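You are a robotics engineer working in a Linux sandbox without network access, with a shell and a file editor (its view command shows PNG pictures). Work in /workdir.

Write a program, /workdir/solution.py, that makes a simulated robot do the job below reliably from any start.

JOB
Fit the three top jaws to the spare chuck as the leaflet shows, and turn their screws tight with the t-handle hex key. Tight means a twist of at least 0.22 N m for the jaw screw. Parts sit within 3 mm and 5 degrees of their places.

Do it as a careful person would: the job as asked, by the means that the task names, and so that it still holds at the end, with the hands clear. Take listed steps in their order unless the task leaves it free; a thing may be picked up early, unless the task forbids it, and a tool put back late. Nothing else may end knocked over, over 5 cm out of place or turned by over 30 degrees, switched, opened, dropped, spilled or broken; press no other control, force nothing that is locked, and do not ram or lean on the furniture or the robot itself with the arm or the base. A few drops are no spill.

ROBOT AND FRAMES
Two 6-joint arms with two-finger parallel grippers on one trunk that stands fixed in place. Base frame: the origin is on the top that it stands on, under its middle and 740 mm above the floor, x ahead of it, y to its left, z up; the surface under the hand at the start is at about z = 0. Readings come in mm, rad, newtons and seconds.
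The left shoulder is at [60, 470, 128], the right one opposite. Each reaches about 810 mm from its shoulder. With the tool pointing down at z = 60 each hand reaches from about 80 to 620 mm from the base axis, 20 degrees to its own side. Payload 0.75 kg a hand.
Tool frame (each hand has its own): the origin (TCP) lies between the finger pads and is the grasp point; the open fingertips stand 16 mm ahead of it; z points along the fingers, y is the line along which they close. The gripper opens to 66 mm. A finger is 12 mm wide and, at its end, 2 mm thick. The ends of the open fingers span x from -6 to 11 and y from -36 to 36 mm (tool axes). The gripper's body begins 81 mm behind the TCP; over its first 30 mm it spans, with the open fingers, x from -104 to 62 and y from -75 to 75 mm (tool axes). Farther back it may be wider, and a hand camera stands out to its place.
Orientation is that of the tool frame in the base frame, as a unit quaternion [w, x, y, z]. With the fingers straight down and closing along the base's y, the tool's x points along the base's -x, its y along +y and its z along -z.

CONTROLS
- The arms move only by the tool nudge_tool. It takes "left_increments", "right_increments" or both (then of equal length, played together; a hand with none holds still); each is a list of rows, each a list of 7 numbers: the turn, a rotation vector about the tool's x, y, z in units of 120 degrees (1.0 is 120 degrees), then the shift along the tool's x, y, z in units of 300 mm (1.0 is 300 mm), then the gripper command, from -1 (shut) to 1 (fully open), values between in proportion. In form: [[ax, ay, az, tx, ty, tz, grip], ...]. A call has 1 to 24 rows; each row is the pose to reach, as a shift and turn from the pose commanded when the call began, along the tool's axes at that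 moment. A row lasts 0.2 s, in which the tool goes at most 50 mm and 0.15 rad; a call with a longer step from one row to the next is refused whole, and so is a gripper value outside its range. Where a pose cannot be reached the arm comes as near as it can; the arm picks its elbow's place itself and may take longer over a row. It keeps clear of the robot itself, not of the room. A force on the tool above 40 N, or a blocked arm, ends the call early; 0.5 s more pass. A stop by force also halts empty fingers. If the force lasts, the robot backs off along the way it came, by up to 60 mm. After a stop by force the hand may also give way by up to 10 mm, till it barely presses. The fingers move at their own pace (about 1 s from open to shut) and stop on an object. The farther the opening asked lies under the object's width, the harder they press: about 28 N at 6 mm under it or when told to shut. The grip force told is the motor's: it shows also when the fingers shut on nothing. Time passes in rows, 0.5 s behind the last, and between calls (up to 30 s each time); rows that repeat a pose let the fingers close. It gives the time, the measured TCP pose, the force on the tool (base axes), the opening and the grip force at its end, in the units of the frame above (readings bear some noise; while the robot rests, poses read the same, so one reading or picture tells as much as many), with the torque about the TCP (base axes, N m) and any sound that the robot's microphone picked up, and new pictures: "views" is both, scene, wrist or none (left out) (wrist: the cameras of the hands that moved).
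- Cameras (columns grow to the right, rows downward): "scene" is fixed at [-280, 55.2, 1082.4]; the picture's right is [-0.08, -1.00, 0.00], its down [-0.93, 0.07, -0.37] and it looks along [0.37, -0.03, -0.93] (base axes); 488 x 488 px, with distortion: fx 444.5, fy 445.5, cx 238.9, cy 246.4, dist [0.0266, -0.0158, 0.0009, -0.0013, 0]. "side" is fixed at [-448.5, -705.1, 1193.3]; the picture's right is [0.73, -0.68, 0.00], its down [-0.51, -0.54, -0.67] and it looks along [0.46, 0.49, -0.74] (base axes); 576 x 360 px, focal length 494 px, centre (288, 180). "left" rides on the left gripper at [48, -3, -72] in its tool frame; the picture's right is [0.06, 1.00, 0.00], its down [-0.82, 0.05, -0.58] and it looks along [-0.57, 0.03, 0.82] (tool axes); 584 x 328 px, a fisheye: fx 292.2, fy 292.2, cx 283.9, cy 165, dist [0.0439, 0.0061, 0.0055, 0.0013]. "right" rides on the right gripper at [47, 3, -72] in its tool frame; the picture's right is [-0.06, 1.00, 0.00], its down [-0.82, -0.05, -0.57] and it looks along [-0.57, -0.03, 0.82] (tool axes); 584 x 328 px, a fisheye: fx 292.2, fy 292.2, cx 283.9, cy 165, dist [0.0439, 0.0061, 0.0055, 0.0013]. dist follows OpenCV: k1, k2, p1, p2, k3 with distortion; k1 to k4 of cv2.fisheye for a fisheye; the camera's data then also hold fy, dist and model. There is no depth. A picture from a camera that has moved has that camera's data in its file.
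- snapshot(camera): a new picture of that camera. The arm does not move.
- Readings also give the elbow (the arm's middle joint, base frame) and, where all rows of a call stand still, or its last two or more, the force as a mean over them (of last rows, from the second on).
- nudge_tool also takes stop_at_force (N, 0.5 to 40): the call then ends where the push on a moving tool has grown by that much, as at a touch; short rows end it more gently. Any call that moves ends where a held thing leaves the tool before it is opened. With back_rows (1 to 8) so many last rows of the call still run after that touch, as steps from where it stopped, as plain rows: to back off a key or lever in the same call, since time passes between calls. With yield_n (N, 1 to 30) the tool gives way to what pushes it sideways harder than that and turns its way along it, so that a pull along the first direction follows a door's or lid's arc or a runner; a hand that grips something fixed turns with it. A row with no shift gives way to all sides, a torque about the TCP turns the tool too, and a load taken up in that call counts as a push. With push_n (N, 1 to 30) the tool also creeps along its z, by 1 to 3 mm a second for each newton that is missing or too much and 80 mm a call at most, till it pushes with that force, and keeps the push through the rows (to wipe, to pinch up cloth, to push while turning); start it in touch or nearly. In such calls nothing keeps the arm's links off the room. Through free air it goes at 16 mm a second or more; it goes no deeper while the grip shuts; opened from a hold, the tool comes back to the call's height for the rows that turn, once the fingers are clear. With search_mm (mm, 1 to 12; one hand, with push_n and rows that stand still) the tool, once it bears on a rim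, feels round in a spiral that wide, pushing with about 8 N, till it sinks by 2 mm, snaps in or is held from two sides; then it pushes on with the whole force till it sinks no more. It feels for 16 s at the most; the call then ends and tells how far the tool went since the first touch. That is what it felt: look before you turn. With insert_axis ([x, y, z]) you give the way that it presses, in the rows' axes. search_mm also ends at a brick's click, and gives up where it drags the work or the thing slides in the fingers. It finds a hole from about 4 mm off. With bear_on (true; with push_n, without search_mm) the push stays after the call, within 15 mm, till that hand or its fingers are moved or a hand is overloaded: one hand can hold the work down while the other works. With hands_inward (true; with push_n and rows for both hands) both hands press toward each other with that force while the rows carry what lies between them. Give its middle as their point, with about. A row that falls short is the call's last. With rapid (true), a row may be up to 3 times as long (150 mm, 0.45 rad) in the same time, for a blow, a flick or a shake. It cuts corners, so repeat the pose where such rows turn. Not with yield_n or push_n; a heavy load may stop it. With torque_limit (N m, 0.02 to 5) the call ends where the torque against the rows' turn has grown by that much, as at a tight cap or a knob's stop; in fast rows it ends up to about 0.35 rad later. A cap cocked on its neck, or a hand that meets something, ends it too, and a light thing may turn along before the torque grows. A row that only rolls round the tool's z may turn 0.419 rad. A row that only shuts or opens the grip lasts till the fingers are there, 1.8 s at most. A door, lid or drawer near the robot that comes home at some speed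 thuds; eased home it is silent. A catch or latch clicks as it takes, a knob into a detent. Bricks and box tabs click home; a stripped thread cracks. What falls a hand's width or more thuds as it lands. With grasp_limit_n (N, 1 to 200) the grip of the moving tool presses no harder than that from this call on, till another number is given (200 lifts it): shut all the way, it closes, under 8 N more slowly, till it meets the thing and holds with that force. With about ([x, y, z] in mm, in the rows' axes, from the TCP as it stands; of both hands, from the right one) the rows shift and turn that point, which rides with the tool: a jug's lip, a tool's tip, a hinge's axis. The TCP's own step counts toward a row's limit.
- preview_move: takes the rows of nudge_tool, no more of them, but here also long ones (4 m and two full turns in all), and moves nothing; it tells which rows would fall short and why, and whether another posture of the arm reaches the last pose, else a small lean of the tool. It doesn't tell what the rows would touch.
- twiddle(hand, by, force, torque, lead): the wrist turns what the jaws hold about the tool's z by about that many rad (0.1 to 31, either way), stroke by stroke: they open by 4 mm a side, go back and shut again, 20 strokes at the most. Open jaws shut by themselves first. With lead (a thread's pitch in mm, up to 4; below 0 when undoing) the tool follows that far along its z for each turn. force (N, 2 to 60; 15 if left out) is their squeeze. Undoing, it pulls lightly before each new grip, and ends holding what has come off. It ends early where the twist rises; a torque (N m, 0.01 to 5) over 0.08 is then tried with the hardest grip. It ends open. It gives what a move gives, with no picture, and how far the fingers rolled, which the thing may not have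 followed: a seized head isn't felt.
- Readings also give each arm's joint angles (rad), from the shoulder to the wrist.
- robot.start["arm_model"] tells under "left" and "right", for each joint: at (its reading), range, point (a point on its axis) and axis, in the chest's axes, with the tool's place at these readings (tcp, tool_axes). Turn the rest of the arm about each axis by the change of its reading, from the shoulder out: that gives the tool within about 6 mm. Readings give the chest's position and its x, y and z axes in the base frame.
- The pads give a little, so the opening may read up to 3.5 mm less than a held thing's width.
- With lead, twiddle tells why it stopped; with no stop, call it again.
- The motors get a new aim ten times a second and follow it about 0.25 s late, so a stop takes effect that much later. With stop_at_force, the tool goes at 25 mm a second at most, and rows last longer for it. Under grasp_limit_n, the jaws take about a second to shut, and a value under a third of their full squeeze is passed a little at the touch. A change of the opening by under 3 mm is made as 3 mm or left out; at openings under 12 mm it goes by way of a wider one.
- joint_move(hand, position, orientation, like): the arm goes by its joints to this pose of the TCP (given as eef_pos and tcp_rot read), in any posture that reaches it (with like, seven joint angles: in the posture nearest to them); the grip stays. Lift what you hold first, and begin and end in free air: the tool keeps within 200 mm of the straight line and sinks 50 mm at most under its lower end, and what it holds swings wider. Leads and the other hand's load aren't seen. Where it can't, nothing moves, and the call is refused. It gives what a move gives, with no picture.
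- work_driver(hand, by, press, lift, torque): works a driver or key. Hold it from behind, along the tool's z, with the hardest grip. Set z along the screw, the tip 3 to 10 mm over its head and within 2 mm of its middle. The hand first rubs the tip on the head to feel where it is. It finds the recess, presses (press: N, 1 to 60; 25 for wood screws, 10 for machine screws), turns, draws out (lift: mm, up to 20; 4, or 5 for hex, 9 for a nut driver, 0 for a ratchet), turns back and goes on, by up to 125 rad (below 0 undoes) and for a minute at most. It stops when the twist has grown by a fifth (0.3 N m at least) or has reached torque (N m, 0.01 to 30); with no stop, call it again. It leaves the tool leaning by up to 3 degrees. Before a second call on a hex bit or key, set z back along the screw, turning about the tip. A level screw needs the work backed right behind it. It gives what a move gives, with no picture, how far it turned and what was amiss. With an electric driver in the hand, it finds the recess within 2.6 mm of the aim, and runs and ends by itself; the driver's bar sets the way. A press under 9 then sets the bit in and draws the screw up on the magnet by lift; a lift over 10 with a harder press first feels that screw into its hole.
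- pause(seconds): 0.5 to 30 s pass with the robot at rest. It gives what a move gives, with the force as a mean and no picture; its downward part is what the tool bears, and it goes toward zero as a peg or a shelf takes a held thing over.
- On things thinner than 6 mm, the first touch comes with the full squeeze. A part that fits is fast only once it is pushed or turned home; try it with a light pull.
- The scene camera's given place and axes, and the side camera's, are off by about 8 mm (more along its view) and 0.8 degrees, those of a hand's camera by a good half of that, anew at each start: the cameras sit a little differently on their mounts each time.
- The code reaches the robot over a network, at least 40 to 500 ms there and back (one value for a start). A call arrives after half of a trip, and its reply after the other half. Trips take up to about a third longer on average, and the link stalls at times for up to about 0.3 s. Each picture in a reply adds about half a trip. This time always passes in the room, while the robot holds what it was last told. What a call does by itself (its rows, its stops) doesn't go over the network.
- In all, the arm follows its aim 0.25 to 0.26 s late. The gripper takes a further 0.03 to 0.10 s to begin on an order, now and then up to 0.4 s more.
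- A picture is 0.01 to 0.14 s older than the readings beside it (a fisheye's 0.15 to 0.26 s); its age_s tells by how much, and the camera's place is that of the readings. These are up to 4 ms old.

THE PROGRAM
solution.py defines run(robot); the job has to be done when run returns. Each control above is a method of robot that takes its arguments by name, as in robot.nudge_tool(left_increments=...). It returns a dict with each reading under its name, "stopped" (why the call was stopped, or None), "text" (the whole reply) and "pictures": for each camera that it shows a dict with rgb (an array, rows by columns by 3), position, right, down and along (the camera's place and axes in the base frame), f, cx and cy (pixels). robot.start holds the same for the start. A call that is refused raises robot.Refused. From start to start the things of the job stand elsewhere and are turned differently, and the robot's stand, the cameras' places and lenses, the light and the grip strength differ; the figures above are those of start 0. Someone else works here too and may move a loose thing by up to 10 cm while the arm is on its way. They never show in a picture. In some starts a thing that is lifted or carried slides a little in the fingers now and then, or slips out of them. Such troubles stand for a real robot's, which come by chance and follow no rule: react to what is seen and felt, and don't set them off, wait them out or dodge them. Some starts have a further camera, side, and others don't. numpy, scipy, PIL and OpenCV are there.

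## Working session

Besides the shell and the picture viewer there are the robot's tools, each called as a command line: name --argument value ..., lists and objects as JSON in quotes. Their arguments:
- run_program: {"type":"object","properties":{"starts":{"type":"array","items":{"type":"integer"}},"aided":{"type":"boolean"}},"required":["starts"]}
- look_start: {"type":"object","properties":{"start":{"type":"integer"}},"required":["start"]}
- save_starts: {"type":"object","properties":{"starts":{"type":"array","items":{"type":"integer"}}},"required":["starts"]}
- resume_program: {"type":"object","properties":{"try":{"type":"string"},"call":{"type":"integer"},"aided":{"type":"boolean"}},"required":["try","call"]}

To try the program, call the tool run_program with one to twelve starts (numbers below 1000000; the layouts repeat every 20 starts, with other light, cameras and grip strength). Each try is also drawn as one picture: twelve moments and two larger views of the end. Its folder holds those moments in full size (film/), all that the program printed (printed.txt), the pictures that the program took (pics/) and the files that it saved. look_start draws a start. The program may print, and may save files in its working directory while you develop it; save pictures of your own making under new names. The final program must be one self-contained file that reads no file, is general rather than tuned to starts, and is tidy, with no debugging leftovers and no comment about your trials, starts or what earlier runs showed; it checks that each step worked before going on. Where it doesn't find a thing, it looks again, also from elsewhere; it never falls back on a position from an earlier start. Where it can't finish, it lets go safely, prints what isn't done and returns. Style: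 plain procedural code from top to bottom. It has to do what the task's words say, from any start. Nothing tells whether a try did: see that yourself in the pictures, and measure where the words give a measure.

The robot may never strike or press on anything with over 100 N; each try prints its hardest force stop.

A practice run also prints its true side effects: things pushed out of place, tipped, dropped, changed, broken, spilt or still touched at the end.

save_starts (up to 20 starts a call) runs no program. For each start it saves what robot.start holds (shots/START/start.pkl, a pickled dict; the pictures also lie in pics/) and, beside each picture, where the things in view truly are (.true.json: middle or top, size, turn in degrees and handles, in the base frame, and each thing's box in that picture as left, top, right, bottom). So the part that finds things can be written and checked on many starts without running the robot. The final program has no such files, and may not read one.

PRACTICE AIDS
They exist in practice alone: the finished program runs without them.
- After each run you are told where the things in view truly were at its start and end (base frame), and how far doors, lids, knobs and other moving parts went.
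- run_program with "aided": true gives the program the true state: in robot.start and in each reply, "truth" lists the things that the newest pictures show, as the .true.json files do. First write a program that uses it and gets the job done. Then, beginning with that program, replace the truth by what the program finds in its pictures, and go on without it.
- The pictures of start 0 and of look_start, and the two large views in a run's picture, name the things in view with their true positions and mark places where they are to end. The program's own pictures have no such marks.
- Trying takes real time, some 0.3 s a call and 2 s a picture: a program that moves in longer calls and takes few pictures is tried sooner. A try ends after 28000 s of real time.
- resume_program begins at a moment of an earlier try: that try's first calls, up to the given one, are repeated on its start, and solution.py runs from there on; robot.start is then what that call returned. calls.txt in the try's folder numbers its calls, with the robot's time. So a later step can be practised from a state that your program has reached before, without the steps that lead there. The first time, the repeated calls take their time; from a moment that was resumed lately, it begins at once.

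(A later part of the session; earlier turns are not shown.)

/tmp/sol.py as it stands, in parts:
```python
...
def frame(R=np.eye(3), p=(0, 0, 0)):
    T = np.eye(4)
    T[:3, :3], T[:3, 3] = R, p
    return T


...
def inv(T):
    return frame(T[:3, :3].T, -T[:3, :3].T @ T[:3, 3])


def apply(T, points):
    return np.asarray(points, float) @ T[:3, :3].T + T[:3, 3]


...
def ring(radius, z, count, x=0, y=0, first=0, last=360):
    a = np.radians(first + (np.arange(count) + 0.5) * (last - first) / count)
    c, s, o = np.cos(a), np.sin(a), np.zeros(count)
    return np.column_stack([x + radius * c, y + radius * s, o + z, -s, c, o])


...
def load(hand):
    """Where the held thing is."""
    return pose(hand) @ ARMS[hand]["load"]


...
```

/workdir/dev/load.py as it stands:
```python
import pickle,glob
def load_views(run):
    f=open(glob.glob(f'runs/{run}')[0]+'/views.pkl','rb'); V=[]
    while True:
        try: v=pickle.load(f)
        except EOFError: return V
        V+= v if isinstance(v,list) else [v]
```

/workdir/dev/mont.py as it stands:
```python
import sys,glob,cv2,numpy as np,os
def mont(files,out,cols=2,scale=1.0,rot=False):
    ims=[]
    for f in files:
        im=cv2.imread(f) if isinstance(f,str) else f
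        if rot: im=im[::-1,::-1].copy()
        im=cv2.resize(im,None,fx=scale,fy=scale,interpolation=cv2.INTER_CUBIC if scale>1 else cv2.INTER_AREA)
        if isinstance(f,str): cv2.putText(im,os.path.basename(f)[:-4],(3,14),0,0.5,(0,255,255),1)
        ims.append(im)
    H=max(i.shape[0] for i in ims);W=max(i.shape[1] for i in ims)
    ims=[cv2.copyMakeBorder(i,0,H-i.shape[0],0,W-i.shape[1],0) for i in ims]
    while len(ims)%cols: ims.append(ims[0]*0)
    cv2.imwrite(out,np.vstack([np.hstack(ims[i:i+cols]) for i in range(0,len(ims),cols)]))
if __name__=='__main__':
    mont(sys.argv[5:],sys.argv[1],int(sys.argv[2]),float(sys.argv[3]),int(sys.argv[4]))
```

View /workdir/v/a.png

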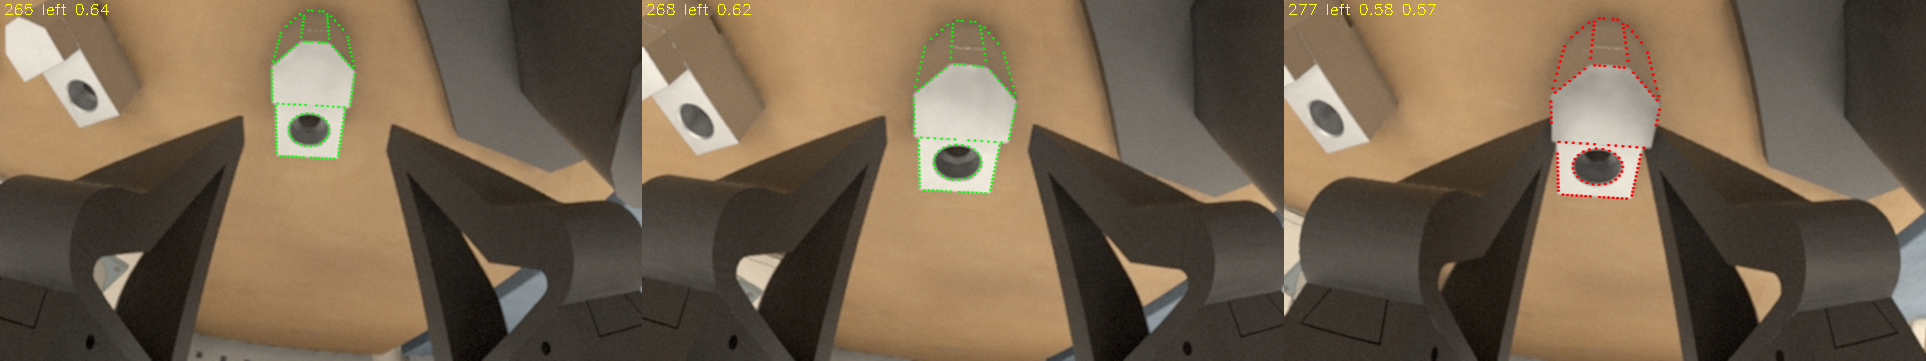

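View /workdir/v/b.png

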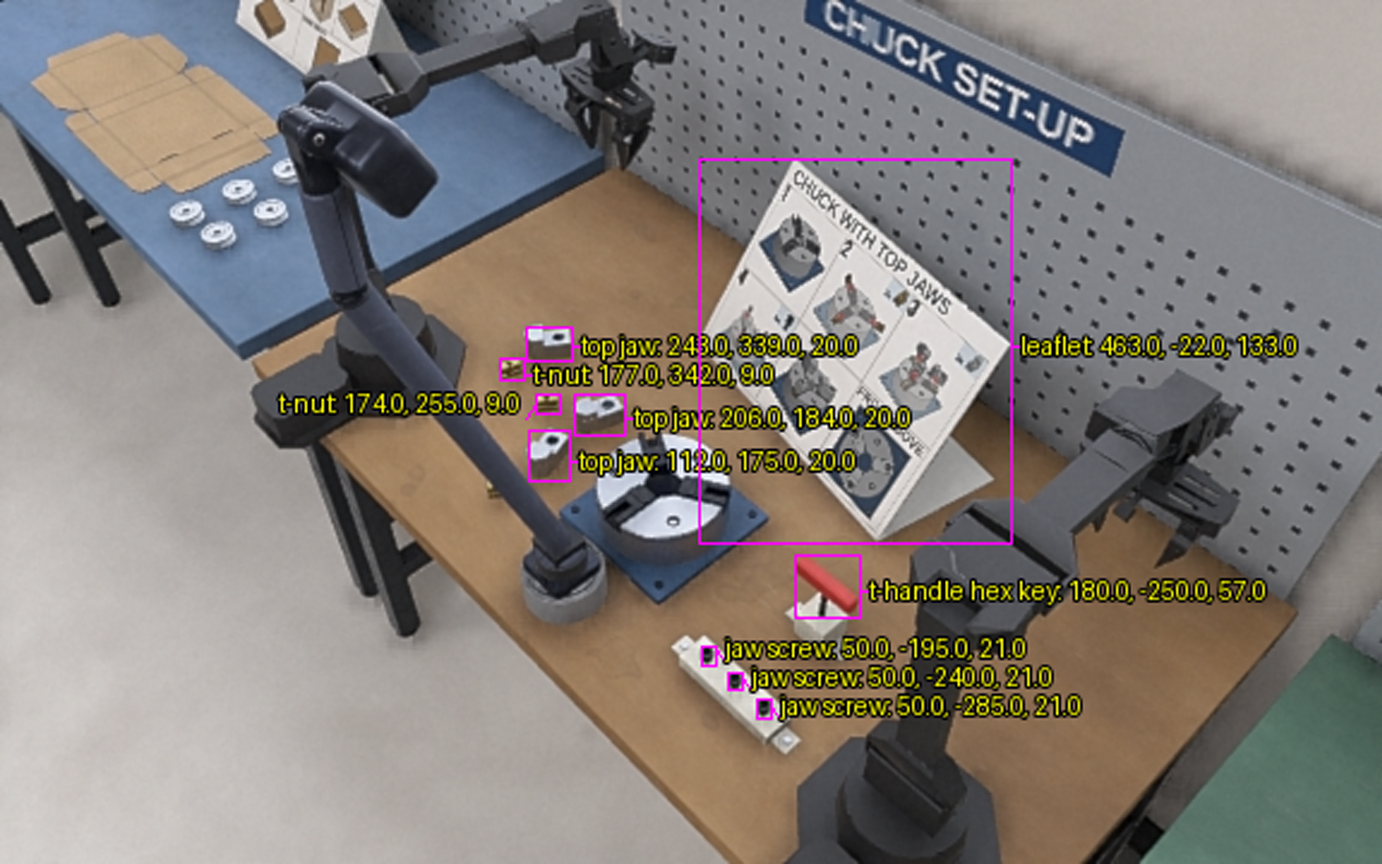

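```bash
cd /workdir && cat > /tmp/a.py <<'EOF'
exec(open('dev/off.py').read())
st=pickle.load(open('shots/0/start.pkl','rb'))
ims=[]
for cam,c in (('side',(60,470)),('side',(60,-470)),('scene',(60,470)),('scene',(60,-470))):
    p=st['pictures'][cam]
    C=inv(frame(np.column_stack([p['right'],p['down'],p['along']]),p['position']))
    def pr(X):
        Q=apply(C,X); return Q[:,:2]/Q[:,2:]*p['f']+[p['cx'],p['cy']]
    s=5
    im=cv2.resize((255*(p['rgb'][:,:,::-1]/255.)**.5).astype(np.uint8),None,fx=s,fy=s,interpolation=cv2.INTER_CUBIC)
    for r,z,col in ((105,20,(0,255,0)),(65,20,(0,0,255)),(65,75,(0,0,255)),(55,150,(255,0,0))):
        for u in pr(ring(r,z,40,*c)[:,:3]): cv2.circle(im,tuple(int(x) for x in (u+.5)*s),2,col,-1)
    u=(pr(np.array([[*c,50]]))[0]*s).astype(int); im=np.pad(im,((300,300),(300,300),(0,0)))
    ims.append(np.ascontiguousarray(im[u[1]+60:u[1]+540,u[0]+60:u[0]+540]))
mont(ims,'v/a.png',4)
EOF
python3 /tmp/a.py
```

```text
(no output)
```

View /workdir/v/a.png

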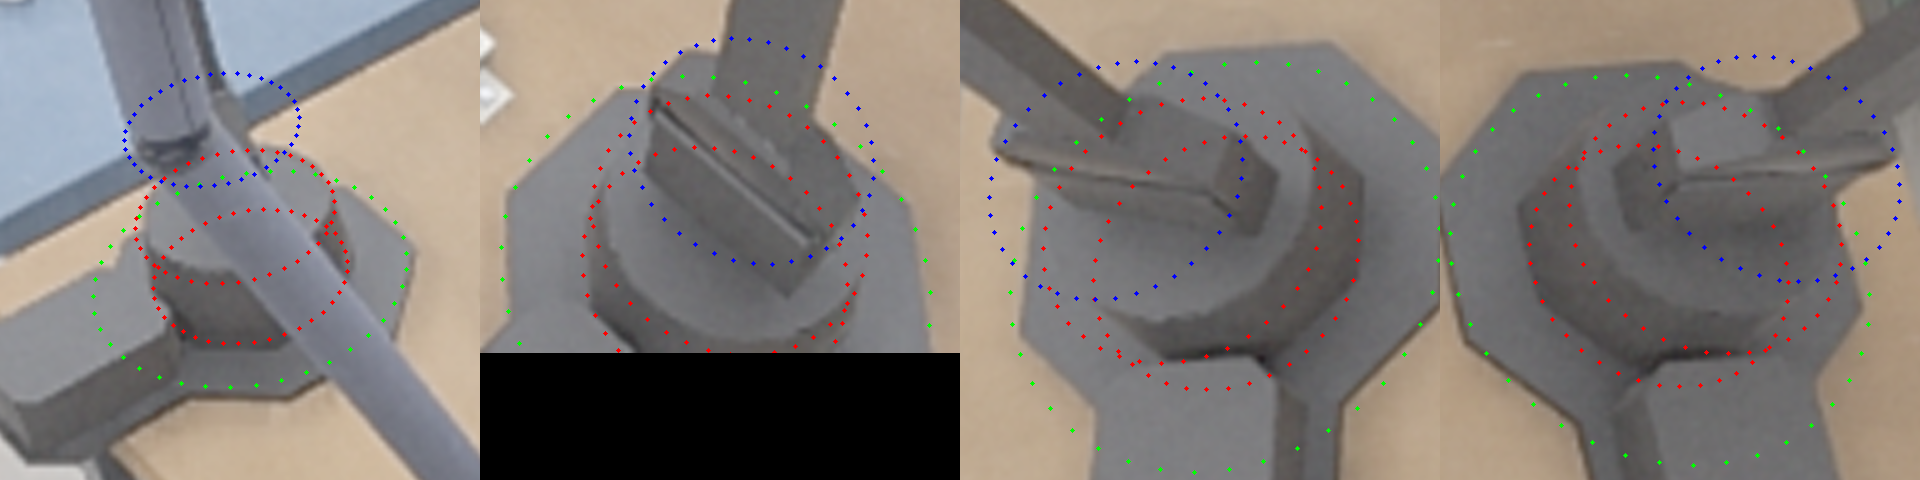

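```bash
cd /workdir && cat build.sh && wc -l src/*.py && cat src/1_geometry.py src/2_models.py
```

```text
#!/bin/bash
# usage: build.sh            -> final program
#        build.sh dev/xx.py  -> with hooks and that file
cd /workdir
cat src/[1-9]*.py > /tmp/sol.py
if [ -n "$1" ]; then cat dev/hook.py "$@" >> /tmp/sol.py; fi
python3 -m pyflakes /tmp/sol.py 2>/dev/null | grep -v redefinition | head
python3 -c "import ast;ast.parse(open('/tmp/sol.py').read())" && cp /tmp/sol.py solution.py
  172 src/1_geometry.py
   90 src/2_models.py
  177 src/3_vision.py
  189 src/4_arms.py
  201 src/5_survey.py
  196 src/6_handling.py
  190 src/7_fitting.py
   80 src/8_screws.py
  235 src/9_key.py
 1530 total
"""Fits the three top jaws to the chuck: T-nuts, jaws, screws, then the hex key.

Lengths are in mm and poses are 4 x 4 matrices. Things are found by laying edge models over the
pictures of the hand cameras.
"""
import cv2
import numpy as np
from scipy.optimize import least_squares
from scipy.spatial import ConvexHull
from scipy.spatial.transform import Rotation


class Failed(Exception):
    """A step that could not be done."""


class Slipped(Exception):
    """What the hand held has left it."""


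# ------------------------------------------------------------------ poses

def frame(R=np.eye(3), p=(0, 0, 0)):
    T = np.eye(4)
    T[:3, :3], T[:3, 3] = R, p
    return T


def shift(x=0, y=0, z=0):
    return frame(p=(x, y, z))


def turn(axis, degrees):
    c, s = np.cos(np.radians(degrees)), np.sin(np.radians(degrees))
    i, j = {"x": (1, 2), "y": (2, 0), "z": (0, 1)}[axis]
    T = np.eye(4)
    T[i, i], T[i, j], T[j, i], T[j, j] = c, -s, s, c
    return T


def inv(T):
    return frame(T[:3, :3].T, -T[:3, :3].T @ T[:3, 3])


def apply(T, points):
    return np.asarray(points, float) @ T[:3, :3].T + T[:3, 3]


def exp(v):
    """The pose of a rotation vector (rad) and a shift."""
    return frame(Rotation.from_rotvec(v[:3]).as_matrix(), v[3:])


def log(T):
    return np.r_[Rotation.from_matrix(T[:3, :3]).as_rotvec(), T[:3, 3]]


def unit(v):
    return v / (np.linalg.norm(v, axis=-1, keepdims=True) + 1e-12)


def yaw_of(T):
    return np.degrees(np.arctan2(T[1, 0], T[0, 0]))


def lean_of(T):
    return np.degrees(np.arccos(np.clip(T[2, 2], -1, 1)))


def level(T):
    """The same place and heading, standing upright."""
    return shift(*T[:3, 3]) @ turn("z", yaw_of(T))


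def apart(A, B):
    return np.linalg.norm(A[:2, 3] - B[:2, 3])


def down(tilt=0):
    """A tool that points down, with its camera toward +x and its body leaning that way by tilt degrees."""
    return turn("y", tilt) @ turn("x", 180)


# ------------------------------------------------------------------ shapes
# A shape has convex solids (rows of bounding planes), samples of its sharp edges (point, direction) and
# round bodies (clouds of points), which show only their outline.

def hull(points):
    return np.unique(np.round(ConvexHull(np.array(points, float)).equations, 6), axis=0)


def prism(plan, z0, z1):
    return hull([(x, y, z) for x, y in plan for z in (z0, z1)])


def box(x0, x1, y0, y1, z0, z1):
    return prism([(x0, y0), (x1, y0), (x1, y1), (x0, y1)], z0, z1)


def drum(radius, z0, z1):
    return prism(ring(radius, 0, 20)[:, :2], z0, z1)


def cylinder(radius, z0, z1):
    return np.vstack([ring(radius, z, 32)[:, :3] for z in (z0, z1)])


def line(a, b, count):
    a, b = np.array(a, float), np.array(b, float)
    s = (np.arange(count)[:, None] + 1) / (count + 1)
    return np.hstack([a + s * (b - a), np.tile(unit(b - a), (count, 1))])


def ring(radius, z, count, x=0, y=0, first=0, last=360):
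    a = np.radians(first + (np.arange(count) + 0.5) * (last - first) / count)
    c, s, o = np.cos(a), np.sin(a), np.zeros(count)
    return np.column_stack([x + radius * c, y + radius * s, o + z, -s, c, o])


def both_sides(edges):
    return edges + [e * [1, -1, 1, 1, -1, 1] for e in edges]


def shape(solids, edges, rounds=()):
    return {"solids": list(solids), "edges": np.vstack([np.zeros((0, 6)), *edges]), "rounds": list(rounds)}


def placed(model, T):
    e = model["edges"]
    return shape([s @ inv(T) for s in model["solids"]], [np.hstack([apply(T, e[:, :3]), e[:, 3:] @ T[:3, :3].T])],
                 [apply(T, cloud) for cloud in model["rounds"]])


def joined(*models):
    return shape([s for m in models for s in m["solids"]], [m["edges"] for m in models],
                 [cloud for m in models for cloud in m["rounds"]])


def points_of(model):
    return np.vstack([model["edges"][:, :3], *model["rounds"]])


def outline(cloud, eye):
    """Edge samples along the outline that a convex body shows to the eye."""
    sight = cloud - eye
    axis = unit(sight.mean(0))
    flat = sight @ np.linalg.svd(axis[None])[2][1:].T / (sight @ axis)[:, None]
    corners = ConvexHull(flat).vertices
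    corners = np.r_[corners, corners[0]]
    length = np.r_[0, np.cumsum(np.linalg.norm(np.diff(flat[corners], axis=0), axis=1))]
    at = np.linspace(0, length[-1], 60, endpoint=False)
    k = np.searchsorted(length, at, side="right") - 1
    a, b = cloud[corners[k]], cloud[corners[k + 1]]
    return np.hstack([a + (b - a) * ((at - length[k]) / (length[k + 1] - length[k]))[:, None], unit(b - a)])


def hidden(points, eye, solids, grow=-0.05):
    """Which points have one of the solids between them and the eye."""
    out = np.zeros(len(points), bool)
    for planes in solids:
        start = points @ planes[:, :3].T + planes[:, 3] - grow
        rate = (eye - points) @ planes[:, :3].T
        t = -start / np.where(np.abs(rate) < 1e-9, 1e-9, rate)
        out |= np.where(rate < 0, t, 0).max(1).clip(0) < np.where(rate > -1e-9, t, 1).min(1).clip(None, 1)
    return out


def gap(points, solids):
    """About the least distance between the points and the solids."""
    return min([(points @ s[:, :3].T + s[:, 3]).max(1).min() for s in solids], default=np.inf)


def finger_shape(width):
    """The two fingers in the tool's frame."""
    h = width / 2
    tip = [(8.3, h - 0.1, 13.8), (-1.5, h - 0.1, 13.7), (8.3, h + 2, 13.8), (-1.5, h + 2, 13.7)]
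    blade = tip + [(x, h + y, -40) for x in (19, -21.3) for y in (4, 25.2)]
    root = [(x, h + y, z) for x, z in ((20, -30), (29, -41), (29, -66), (-27, -66), (-21, -33)) for y in (3, 27)]
    edges = [line(tip[0], tip[1], 6), line(tip[2], (18.95, h + 25.24, -40), 40)[:30],
             line(tip[1], (-21.27, h + 5.37, -40), 40)[:36]]
    return shape([hull(np.array(p) * [1, side, 1]) for p in (blade, root) for side in (1, -1)], both_sides(edges))


def chuck_shape():
    """Origin: on the axis, level with the tops of the master jaws. One of them lies along +x."""
    w, neck, foot, inner, end, mouth = 15, 6.5, 9.2, 24.1, 53.8, 82.9
    face, lip, floor, bottom = -7.8, -7.3, -15.4, -21.8
    sector = [(20, 15.2), *ring(80.5, 0, 14, first=7.3, last=112.7)[:, :2], (3.2, 24.9)]
    solids = [box(inner, end, -w, w, bottom, 0), box(end, mouth, -w, w, bottom, floor),
              box(36.3, 43.8, -w, w, -1, 2.7), prism(sector, -60, face)]
    for side in (1, -1):
        solids += [box(end, mouth, side * neck, side * w, lip, 0), box(end, mouth, side * foot, side * w, floor, -7)]
    edges = both_sides([
        line((inner, w, 0), (36.3, w, 0), 4), line((43.8, w, 0), (mouth, w, 0), 18),
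        line((36.3, w, 2.7), (43.8, w, 2.7), 3), line((inner, w + 0.1, face), (77, w + 0.1, face), 22),
        line((end, neck, 0), (mouth, neck, 0), 14), line((mouth, neck, 0), (mouth, w, 0), 4),
        line((mouth, w, bottom), (mouth, w, 0), 9), line((mouth, neck, lip), (mouth, neck, 0), 3),
        line((mouth, foot, lip), (mouth, foot, floor), 3)])
    for x, y, z, count in ((inner, w, 0, 10), (end, neck, 0, 6), (mouth, w, bottom, 12), (mouth, foot, floor, 8),
                           (36.3, w, 2.7, 8), (43.8, w, 2.7, 8)):
        edges.append(line((x, -y, z), (x, y, z), count))
    edges += [ring(8.6, face, 24, 30, 51.96), ring(80.55, face, 40, first=13, last=107),
              ring(82.25, face - 2.3, 40, first=13, last=107), ring(23, face, 6, first=43, last=77)]
    chuck = joined(*[placed(shape(solids, edges), turn("z", a)) for a in (0, 120, 240)])
    return shape(chuck["solids"] + [drum(82, -80, -22)], [chuck["edges"]])


def nut_shape():
    """Origin: the middle of the underside."""
    half, foot, neck, shoulder, top = 15, 8.3, 5.75, 7, 18.3
    edges = [line((-half, y, z), (half, y, z), 14)
             for y, z in ((neck, top), (neck, shoulder), (foot, shoulder), (foot, 0))]
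    for x in (-half, half):
        edges += [line((x, neck, shoulder), (x, neck, top), 5), line((x, foot, 0), (x, foot, shoulder), 3),
                  line((x, neck, shoulder), (x, foot, shoulder), 1), line((x, 0, top), (x, neck, top), 4),
                  line((x, 0, 0), (x, foot, 0), 5)]
    solids = [box(-half, half, -foot, foot, 0, shoulder), box(-half, half, -neck, neck, 0, top)]
    return shape(solids, both_sides(edges) + [ring(4.72, top, 20)])


def jaw_shape():
    """Origin: the middle of the underside. The nose points to -x."""
    nose, corner, step, back, w, tip, low, high = -31.5, -21.6, -5.85, 31.5, 14.9, 4.9, 27.8, 39.8
    plan = [(nose, -tip), (corner, -w), (step, -w), (step, w), (corner, w), (nose, tip)]
    edges = [line(*e) for e in (
        ((nose, tip, high), (corner, w, high), 7), ((corner, w, high), (step, w, high), 8),
        ((step, 0, high), (step, w, high), 6), ((nose, 0, high), (nose, tip, high), 3),
        ((step, w, low), (back, w, low), 16), ((back, 0, low), (back, w, low), 7),
        ((step, 0, low), (step, w, low), 5), ((step, w, low), (step, w, high), 4),
        ((back, w, 0), (back, w, low), 8), ((corner, w, 0), (corner, w, high), 8),
        ((nose, tip, 0), (nose, tip, high), 8), ((-9, w, 0), (back, w, 0), 8),
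        ((nose, tip, 0), (corner, w, 0), 4), ((nose, 0, 0), (nose, tip, 0), 2), ((back, 6.5, 0), (back, w, 0), 3),
        ((-17.9, w, 3.3), (-9, w, 3.3), 4), ((back, 0, 3.3), (back, 6.5, 3.3), 3))]
    solids = [prism(plan, 0, high), box(step - 1, back, -w, w, 0, low)]
    return shape(solids, both_sides(edges) + [ring(9.2, low, 24, 15.1)])


def screw_shapes():
    """The head alone and the whole screw. Origin: the tip."""
    head = shape([drum(7.9, 20, 29.9)], [ring(7.9, 30, 24), ring(4.3, 30, 12)], [cylinder(8, 20, 30)])
    return head, joined(head, shape([drum(4.7, 0, 21)], [], [cylinder(4.8, 0, 20.5)]))


def key_shape():
    """Origin: the tip. The handle lies along x."""
    size, fillet = np.array([41.7, 8.8, 10.9]), np.array([5.6, 5.1, 5.1])
    ball = unit(np.array([p for p in np.ndindex(4, 4, 4) if any(p)], float))
    corners = 2 * np.array(list(np.ndindex(2, 2, 2))) - 1
    handle = np.vstack([c * (size - fillet + fillet * ball) for c in corners]) + [0, 0, 91]
    core = np.vstack([c * (size - 0.1 - fillet * (1 - np.eye(3))) for c in corners]) + [0, 0, 91]
    return shape([hull(core), drum(3.8, 0, 81)], [], [handle, cylinder(3.9, 0, 81)])


CHUCK, NUT, JAW, KEY = chuck_shape(), nut_shape(), jaw_shape(), key_shape()
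SCREW_HEAD, SCREW = screw_shapes()
CHUCK_HEIGHT = 78.3
NUT_SEAT = shift(68.8, 0, -15.4) @ turn("z", 180)
JAW_SEAT = shift(53.6, 0, 0)
HOLE = shift(68.7)
JAWED_CHUCK = joined(CHUCK, *[placed(JAW, turn("z", a) @ JAW_SEAT) for a in (0, 120, 240)])
```

```bash
cd /workdir && cat src/3_vision.py src/4_arms.py
```

```text
# ------------------------------------------------------------------ pictures
# A view is a hand camera's picture together with the arm's state when it was taken.

def project(view, P):
    """Pixels of points that are given in the fisheye camera's frame."""
    k = view["dist"]
    r = np.hypot(P[..., 0], P[..., 1]) + 1e-9
    a = np.arctan2(r, P[..., 2])
    b = a * a
    s = a * (1 + b * (k[0] + b * (k[1] + b * (k[2] + b * k[3])))) / r
    return np.stack([view["f"] * P[..., 0] * s + view["cx"], view["fy"] * P[..., 1] * s + view["cy"]], -1)


def rays(view, pixels):
    """Unit rays through the pixels, in the camera's frame."""
    K = np.array([[view["f"], 0, view["cx"]], [0, view["fy"], view["cy"]], [0, 0, 1.0]])
    xy = cv2.fisheye.undistortPoints(np.asarray(pixels, float).reshape(-1, 1, 2), K, np.asarray(view["dist"], float))
    return unit(np.column_stack([xy.reshape(-1, 2), np.ones(len(xy))]))


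def sample(image, pixels):
    xy = np.asarray(pixels, np.float32)
    out = cv2.remap(image, xy.reshape(len(xy), -1, 2), None, cv2.INTER_LINEAR, borderMode=cv2.BORDER_REPLICATE)
    return out.reshape(xy.shape[:-1] + image.shape[2:])


def in_sight(view, P):
    """Which points of the camera's frame show in the picture, clear of the fingers and what they hold."""
    rows, columns = view["rgb"].shape[:2]
    uv = project(view, P)
    ok = (P[:, 2] > 5) & (uv > 3).all(1) & (uv < [columns - 4, rows - 4]).all(1)
    ok[ok] = ~hidden(P[ok], np.zeros(3), view["blocked"], 0.6)
    return ok


def behind(view, things):
    """The view, with what lies behind these (model, pose) pairs left out."""
    solids = [s @ inv(inv(view["camera"]) @ T) for model, T in things for s in model["solids"]]
    return dict(view, blocked=view["blocked"] + solids)


def visible_edges(view, model, T):
    """Point, pixel and normal of the edge samples that show. T: the model in the camera's frame."""
    eye = inv(T)[:3, 3]
    e = np.vstack([model["edges"], *[outline(cloud, eye) for cloud in model["rounds"]]])
    P = apply(T, e[:, :3])
    uv = project(view, P)
    along = project(view, P + 0.2 * e[:, 3:] @ T[:3, :3].T) - uv
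    i = np.flatnonzero(in_sight(view, P) & (np.linalg.norm(along, axis=1) * P[:, 2] > 0.05 * view["f"]))
    i = i[~hidden(e[i, :3], eye, model["solids"])]
    return e[i, :3], uv[i], unit(along[i]) @ [[0, 1], [-1, 0]]


def find_steps(view, uv, normal, reach):
    """The offset along each normal to the likeliest step in colour, and how clear that step is."""
    s = np.arange(-np.ceil(reach) - 1, np.ceil(reach) + 1.1, 0.5)
    tangent = normal @ [[0, 1], [-1, 0]]
    grid = (uv[:, None, None] + s[None, :, None, None] * normal[:, None, None]
            + np.arange(-2, 3)[None, None, :, None] * tangent[:, None, None])
    profile = sample(view["smooth"], grid).mean(2)
    slope = np.linalg.norm(profile[:, 2:] - profile[:, :-2], axis=2)
    left, mid, right = slope[:, :-2], slope[:, 1:-1], slope[:, 2:]
    clear = np.clip(mid / (7 + 0.07 * np.linalg.norm(profile[:, 2:-2], axis=2)), 0, 4)
    score = np.where((mid >= left) & (mid > right), np.sqrt(clear), 0) * np.exp(-(s[2:-2] / reach) ** 2)
    r, k = np.arange(len(uv)), score.argmax(1)
    bend = np.minimum(left[r, k] - 2 * mid[r, k] + right[r, k], -1e-6)
    offset = s[2:-2][k] + 0.25 * np.clip((left[r, k] - right[r, k]) / bend, -1, 1)
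    return offset, np.where(score[r, k] > 0, np.clip(clear[r, k] - 0.25, 0, 1), 0)


def crowded(uv, normal):
    """Which samples have another edge running close beside them."""
    d = uv[None] - uv[:, None]
    across = np.abs((d * normal[:, None]).sum(2))
    near = ((d * d).sum(2) < 36) & (across > 0.7) & (across < 3)
    return (near & (np.abs(normal @ normal.T) > 0.9)).any(1)


def fit(view, model, T, prior, spread, reaches=(5, 4, 3, 2, 2)):
    """Draws the model's edges onto the picture's. Poses are in the camera's frame.

    spread: how far the model may lie from the prior, in degrees and mm of its own axes.
    Gives the pose, the share of the visible edges that were found, and the pose's information matrix.
    """
    pull = np.diag(1 / np.r_[np.radians(spread[:3]), spread[3:]] ** 2)
    nudges = [exp(d) for d in np.eye(6) * 1e-4]
    for reach in reaches:
        P, uv, normal = visible_edges(view, model, T)
        if len(P) < 12:
            return T, 0.0, pull
        offset, clear = find_steps(view, uv, normal, reach)
        weight = clear * np.where(crowded(uv, normal), 0.2, 1)
        target = uv + offset[:, None] * normal
        for _ in range(3):
            now = project(view, apply(T, P))
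            error = ((target - now) * normal).sum(1)
            J = np.column_stack([((project(view, apply(T @ d, P)) - now) * normal).sum(1) / 1e-4 for d in nudges])
            w = weight / (1 + (error / (0.3 * reach)) ** 2) ** 2
            H = J.T @ (w[:, None] * J) + pull
            T = T @ exp(np.linalg.solve(H, J.T @ (w * error) + pull @ log(inv(T) @ prior)))
    return T, float(np.sum(np.minimum(2 * clear, 1) * (np.abs(error) < 1.0)) / (len(P) + 5)), H


def edge_maps(image, border):
    """How clear an edge is at each pixel, for eight directions of its normal."""
    image = cv2.GaussianBlur(image, (0, 0), 0.8)
    gx, gy = cv2.Sobel(image, -1, 1, 0, scale=0.125), cv2.Sobel(image, -1, 0, 1, scale=0.125)
    floor = 4 + 0.03 * np.linalg.norm(image, axis=2)
    xx, xy, yy = (gx * gx).sum(2), (gx * gy).sum(2), (gy * gy).sum(2)
    total = xx + yy + 1e-6
    maps = []
    for a in np.arange(8) * np.pi / 8:
        c, s = np.cos(a), np.sin(a)
        part = ((xx * c * c + 2 * xy * c * s + yy * s * s) / total) ** 3
        maps.append(cv2.GaussianBlur((part * total / (total + floor ** 2)).astype(np.float32), (0, 0), 1.0))
    return np.pad(maps, ((0, 0), (border, border), (border, border)))


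def direction_index(normal):
    return np.round(np.arctan2(normal[:, 1], normal[:, 0]) * 8 / np.pi).astype(int) % 8


def slide(view, model, poses, pixels):
    """Of the poses, each slid over the picture by up to so many pixels, the ones that lie best on edges."""
    if "maps" not in view:
        view["maps"] = edge_maps(view["smooth"], 64)
    found = []
    for T in poses:
        P, uv, normal = visible_edges(view, model, T)
        if len(P) < 12:
            continue
        total = sum(view["maps"][d, v - pixels:v + pixels + 1, u - pixels:u + pixels + 1]
                    for d, (u, v) in zip(direction_index(normal), np.round(uv).astype(int) + 64)) / (len(P) + 10)
        v, u = np.unravel_index(total.argmax(), total.shape)
        a, b = rays(view, [uv.mean(0), uv.mean(0) + [u - pixels, v - pixels]])
        distance = np.linalg.norm(apply(T, P).mean(0))
        found.append((total[v, u], frame(p=(b - a) * distance) @ T))
    return [T for _, T in sorted(found, key=lambda item: -item[0])[:2]]


def locate(view, model, guess, spread, pixels=0, variants=(np.eye(4),)):
    """Finds a model near a guess of its pose in the base frame. Gives what fit gives, in the base frame."""
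    prior = inv(view["camera"]) @ guess
    starts = [prior @ V for V in variants]
    if pixels:
        starts = slide(view, model, starts, pixels)
    fits = [fit(view, model, T, prior @ turn("z", yaw_of(inv(prior) @ T) if spread[2] > 45 else 0), spread)
            for T in starts or [prior]]
    T, share, H = max(fits, key=lambda item: item[1])
    return view["camera"] @ T, share, H


def find_rings(view, z, radius, count, cell=1.0):
    """The places on the level z that look most like a circle of this radius."""
    eye = view["camera"][:3, 3]
    reach = 1.5 * (eye[2] - z)
    cell = max(cell, reach / 300)
    x, y = np.meshgrid(np.arange(-reach, reach, cell) + eye[0], np.arange(-reach, reach, cell) + eye[1])
    P = apply(inv(view["camera"]), np.stack([x, y, np.full_like(x, z)], -1))
    coarse = P[::3, ::3]
    seen = in_sight(view, coarse.reshape(-1, 3)).reshape(coarse.shape[:2]).astype(np.uint8)
    seen = cv2.resize(cv2.erode(seen, np.ones((3, 3))), x.shape[::-1], interpolation=cv2.INTER_NEAREST)
    border = int(radius / cell) + 2
    maps = edge_maps(sample(view["smooth"], project(view, P)), border) * np.pad(seen, border)
    points = ring(radius / cell, 0, 32)[:, :2]
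    total = sum(maps[d, v:v + len(x), u:u + len(x)]
                for d, (u, v) in zip(direction_index(points), np.round(points).astype(int) + border)) / 32
    total = total.astype(np.float32)
    peaks = np.argwhere((total == cv2.dilate(total, np.ones((2 * border + 1,) * 2))) & (total > 0.1))
    return [np.array([x[v, u], y[v, u], z]) for v, u in sorted(peaks, key=lambda p: -total[p[0], p[1]])[:count]]


def colours(view, T, points):
    """The colours at points of a thing whose pose is T."""
    return sample(view["smooth"], project(view, apply(inv(view["camera"]) @ T, points))) + 1


# ------------------------------------------------------------------ arms
# The joints sag and stick, so each is commanded beyond its goal by a lead. Their readings are off by
# constant offsets, which are found from pictures of the chuck.

SHOULDER = {"left": np.array([60.0, 470, 128]), "right": np.array([60.0, -470, 128])}
UPPER_ARM, FOREARM, HAND = np.hypot(300, 59.55), 300.0, 199.8
CRANK = np.degrees(np.arctan2(59.55, 300))
JOINT_LOW = np.array([-170, -100, CRANK + 12, -170, 15, -170])
JOINT_HIGH = np.array([170, 67, 172, 170, 122, 170])
ARMS = {}


def forward(hand, q):
    """The tool's pose at these joint angles (degrees)."""
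    return (shift(*SHOULDER[hand]) @ turn("z", q[0]) @ turn("y", q[1]) @ shift(59.55, 0, 300) @ turn("y", q[2])
            @ shift(z=FOREARM) @ turn("z", q[3]) @ turn("y", q[4]) @ turn("z", q[5]) @ shift(z=HAND))


def joints(hand, T):
    w = T[:3, 3] - T[:3, 2] * HAND - SHOULDER[hand]
    bend = np.arccos(np.clip((w @ w - UPPER_ARM ** 2 - FOREARM ** 2) / (2 * UPPER_ARM * FOREARM), -1, 1))
    pitch = (np.arctan2(np.hypot(w[0], w[1]), w[2])
             - np.arctan2(FOREARM * np.sin(bend), UPPER_ARM + FOREARM * np.cos(bend)))
    q = np.degrees([np.arctan2(w[1], w[0]), pitch, bend]) + [0, -CRANK, CRANK]
    M = (turn("z", q[0]) @ turn("y", q[1] + q[2])).T @ T
    wrist = [np.arctan2(M[1, 2], M[0, 2]), np.arccos(np.clip(M[2, 2], -1, 1)), np.arctan2(M[2, 1], -M[2, 0])]
    return np.r_[q, np.degrees(wrist)]


def reachable(hand, T):
    q = joints(hand, T) - ARMS[hand]["offset"]
    return bool((q > JOINT_LOW).all() and (q < JOINT_HIGH).all())


def bend(hand, T):
    """How far the elbow is bent in this pose."""
    return joints(hand, T)[2] - CRANK


def within_reach(hand, T):
    """The pose, leaned toward the shoulder if the arm would have to be straight for it."""
    axis = unit(np.cross(T[:3, 3] - SHOULDER[hand], [0, 0, 1]))
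    for degrees in range(20):
        leaned = frame(Rotation.from_rotvec(axis * np.radians(degrees)).as_matrix() @ T[:3, :3], T[:3, 3])
        if bend(hand, leaned) > 22:
            return leaned
    return T


def pose(hand):
    """Where the tool truly is."""
    return forward(hand, ARMS[hand]["q"] + ARMS[hand]["offset"])


def note(reply):
    for hand, arm in ARMS.items():
        w, *xyz = reply[hand + "_tcp_rot"]
        arm["q"] = joints(hand, frame(Rotation.from_quat([*xyz, w]).as_matrix(), reply[hand + "_eef_pos"]))
        arm["width"] = reply[hand + "_width"]
    return reply


def start_arms(robot):
    for hand in SHOULDER:
        ARMS[hand] = {"offset": np.zeros(6), "bias": np.zeros(6), "side": np.zeros(6), "opening": 66.0,
                      "mount": None, "held": None, "load": None, "sure": False}
    note(robot.start)
    for hand, arm in ARMS.items():
        arm["aim"] = forward(hand, arm["q"])


def lead(q, side):
    """How far a command has to lie from the joints' angles to move each to the given side (-1 to 1)."""
    upper, fore, roll, bend = np.radians([q[1] + CRANK, q[1] + q[2], q[3], q[4]])
    out = UPPER_ARM * np.sin(upper) + FOREARM * np.sin(fore)
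    sag = np.array([0, 0.0034 * (72 - out), -0.33, 0.4 * np.sin(fore) * np.sin(bend) * np.sin(roll),
                    -0.3 * (np.cos(fore) * np.sin(bend) + np.sin(fore) * np.cos(bend) * np.cos(roll)), 0])
    return sag + side * np.array([0.13, 0.38 + 0.0014 * out, 0.32, 0.14, 0.19, 0.15])


def rows(hand, poses):
    """The poses as rows. Their turns run on from row to row, also beyond half a circle."""
    out, spin = [], np.zeros(3)
    for T in poses:
        v = log(inv(ARMS[hand]["aim"]) @ T)
        spin = min(v[:3], v[:3] - 2 * np.pi * unit(v[:3]), key=lambda r: np.linalg.norm(r - spin))
        out.append([float(x) for x in (*spin / np.radians(120), *v[3:] / 300, ARMS[hand]["opening"] / 33 - 1)])
    return out


def send(robot, hand, aims, **options):
    """Plays commanded poses, with rows put in between where a step is long."""
    arm, steps = ARMS[hand], [ARMS[hand]["aim"]]
    for T in aims:
        last = steps[-1]
        v = log(inv(last) @ T)
        count = int(max(np.linalg.norm(v[:3]) / 0.14, np.linalg.norm(v[3:]) / 45)) + 1
        steps += [last @ exp(v * (k + 1) / count) for k in range(count)]
    for k in range(1, len(steps), 24):
        part = steps[k:k + 24]
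        reply = note(robot.nudge_tool(**{hand + "_increments": rows(hand, part)}, **options))
        arm["aim"] = part[-1]
        if reply["stopped"] or "push_n" in options or "out of reach" in reply["text"]:
            arm.update(aim=forward(hand, arm["q"]), sure=False)
            break
    if arm["held"] and arm["width"] < 4:
        arm["held"] = None
        raise Slipped
    return reply


def renew_aim(robot, hand):
    """Rows count from the commanded pose, which is known only roughly after a stop or a push. This sets it anew."""
    arm = ARMS[hand]
    aim = forward(hand, arm["q"] + lead(arm["q"], 0))
    x, y, z, w = Rotation.from_matrix(aim[:3, :3]).as_quat()
    try:
        note(robot.joint_move(hand=hand, position=aim[:3, 3].tolist(), orientation=[float(v) for v in (w, x, y, z)]))
    except robot.Refused:
        return
    arm.update(aim=aim, sure=True, bias=np.zeros(6), side=np.zeros(6))


def follow(robot, hand, path, free=True, **options):
    """Leads the arm through true joint angles. In free air it learns from how far it ends off."""
    arm, aims = ARMS[hand], []
    last = arm["q"]
    for q in np.array(path) - arm["offset"]:
        arm["side"] = np.clip(arm["side"] + np.clip((q - last) / 0.08, -2, 2), -1, 1)
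        if not aims:
            aims.append(forward(hand, last + arm["bias"] + lead(last, arm["side"])))
        aims.append(forward(hand, q + arm["bias"] + lead(q, arm["side"])))
        last = q
    reply = send(robot, hand, aims, **options)
    if free and not reply["stopped"]:
        arm["bias"] += 0.35 * np.clip(last - arm["q"], -2, 2)
    return reply


def swing(robot, hand, T):
    """A long move through free air, straight in the joints."""
    a, b = joints(hand, pose(hand)), joints(hand, T)
    count = int(np.max(np.abs(b - a) / [4, 4, 4, 6, 6, 7])) + 2
    return follow(robot, hand, [a + (b - a) * s for s in np.r_[np.arange(1, count) / (count - 0.5), 1]])


def glide(robot, hand, T, step=8.0, **options):
    """A straight move of so many mm a row."""
    start = pose(hand)
    v = log(inv(start) @ T)
    count = int(max(np.linalg.norm(v[3:]), np.linalg.norm(v[:3]) * 200) / step) + 1
    return follow(robot, hand, [joints(hand, start @ exp(v * (k + 1) / count)) for k in range(count)], **options)


def settle(robot, hand, T, tolerance=1.0, point=(0, 0, 14), tries=6):
    """Glides again and again till a point of the tool is near enough to where the pose T puts it."""
    for _ in range(tries):
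        miss = apply(pose(hand), point) - apply(T, point)
        if np.linalg.norm(miss) < tolerance and np.linalg.norm(log(inv(pose(hand)) @ T)[:3]) < 0.02:
            return True
        glide(robot, hand, T)
    return np.linalg.norm(apply(pose(hand), point) - apply(T, point)) < tolerance


def roll(robot, hand, degrees, step=8, drift=(0, 0, 0), **options):
    """Turns the tool about its z by so many degrees a row, while it drifts along the base's axes."""
    start, count = ARMS[hand]["aim"], int(abs(degrees) / step) + 1
    return send(robot, hand, [shift(*np.multiply(drift, s)) @ start @ turn("z", degrees * s)
                              for s in np.arange(1, count + 1) / count], **options)


def set_fingers(robot, hand, opening):
    ARMS[hand].update(opening=float(opening), held=None)
    send(robot, hand, [ARMS[hand]["aim"]] * 2)
    return ARMS[hand]["width"]


def look(robot, hand):
    arm = ARMS[hand]
    note(robot.pause(seconds=0.5))
    view = dict(robot.snapshot(camera=hand)["pictures"][hand], hand=hand, q=arm["q"], width=arm["width"], blocked=[])
    view["smooth"] = cv2.GaussianBlur(view["rgb"].astype(np.float32), (0, 0), 0.6)
    if arm["mount"] is not None:
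        view["tool"] = pose(hand)
        view["camera"] = view["tool"] @ arm["mount"]
        view["blocked"] = placed(finger_shape(arm["width"]), inv(arm["mount"]))["solids"]
    return view
```

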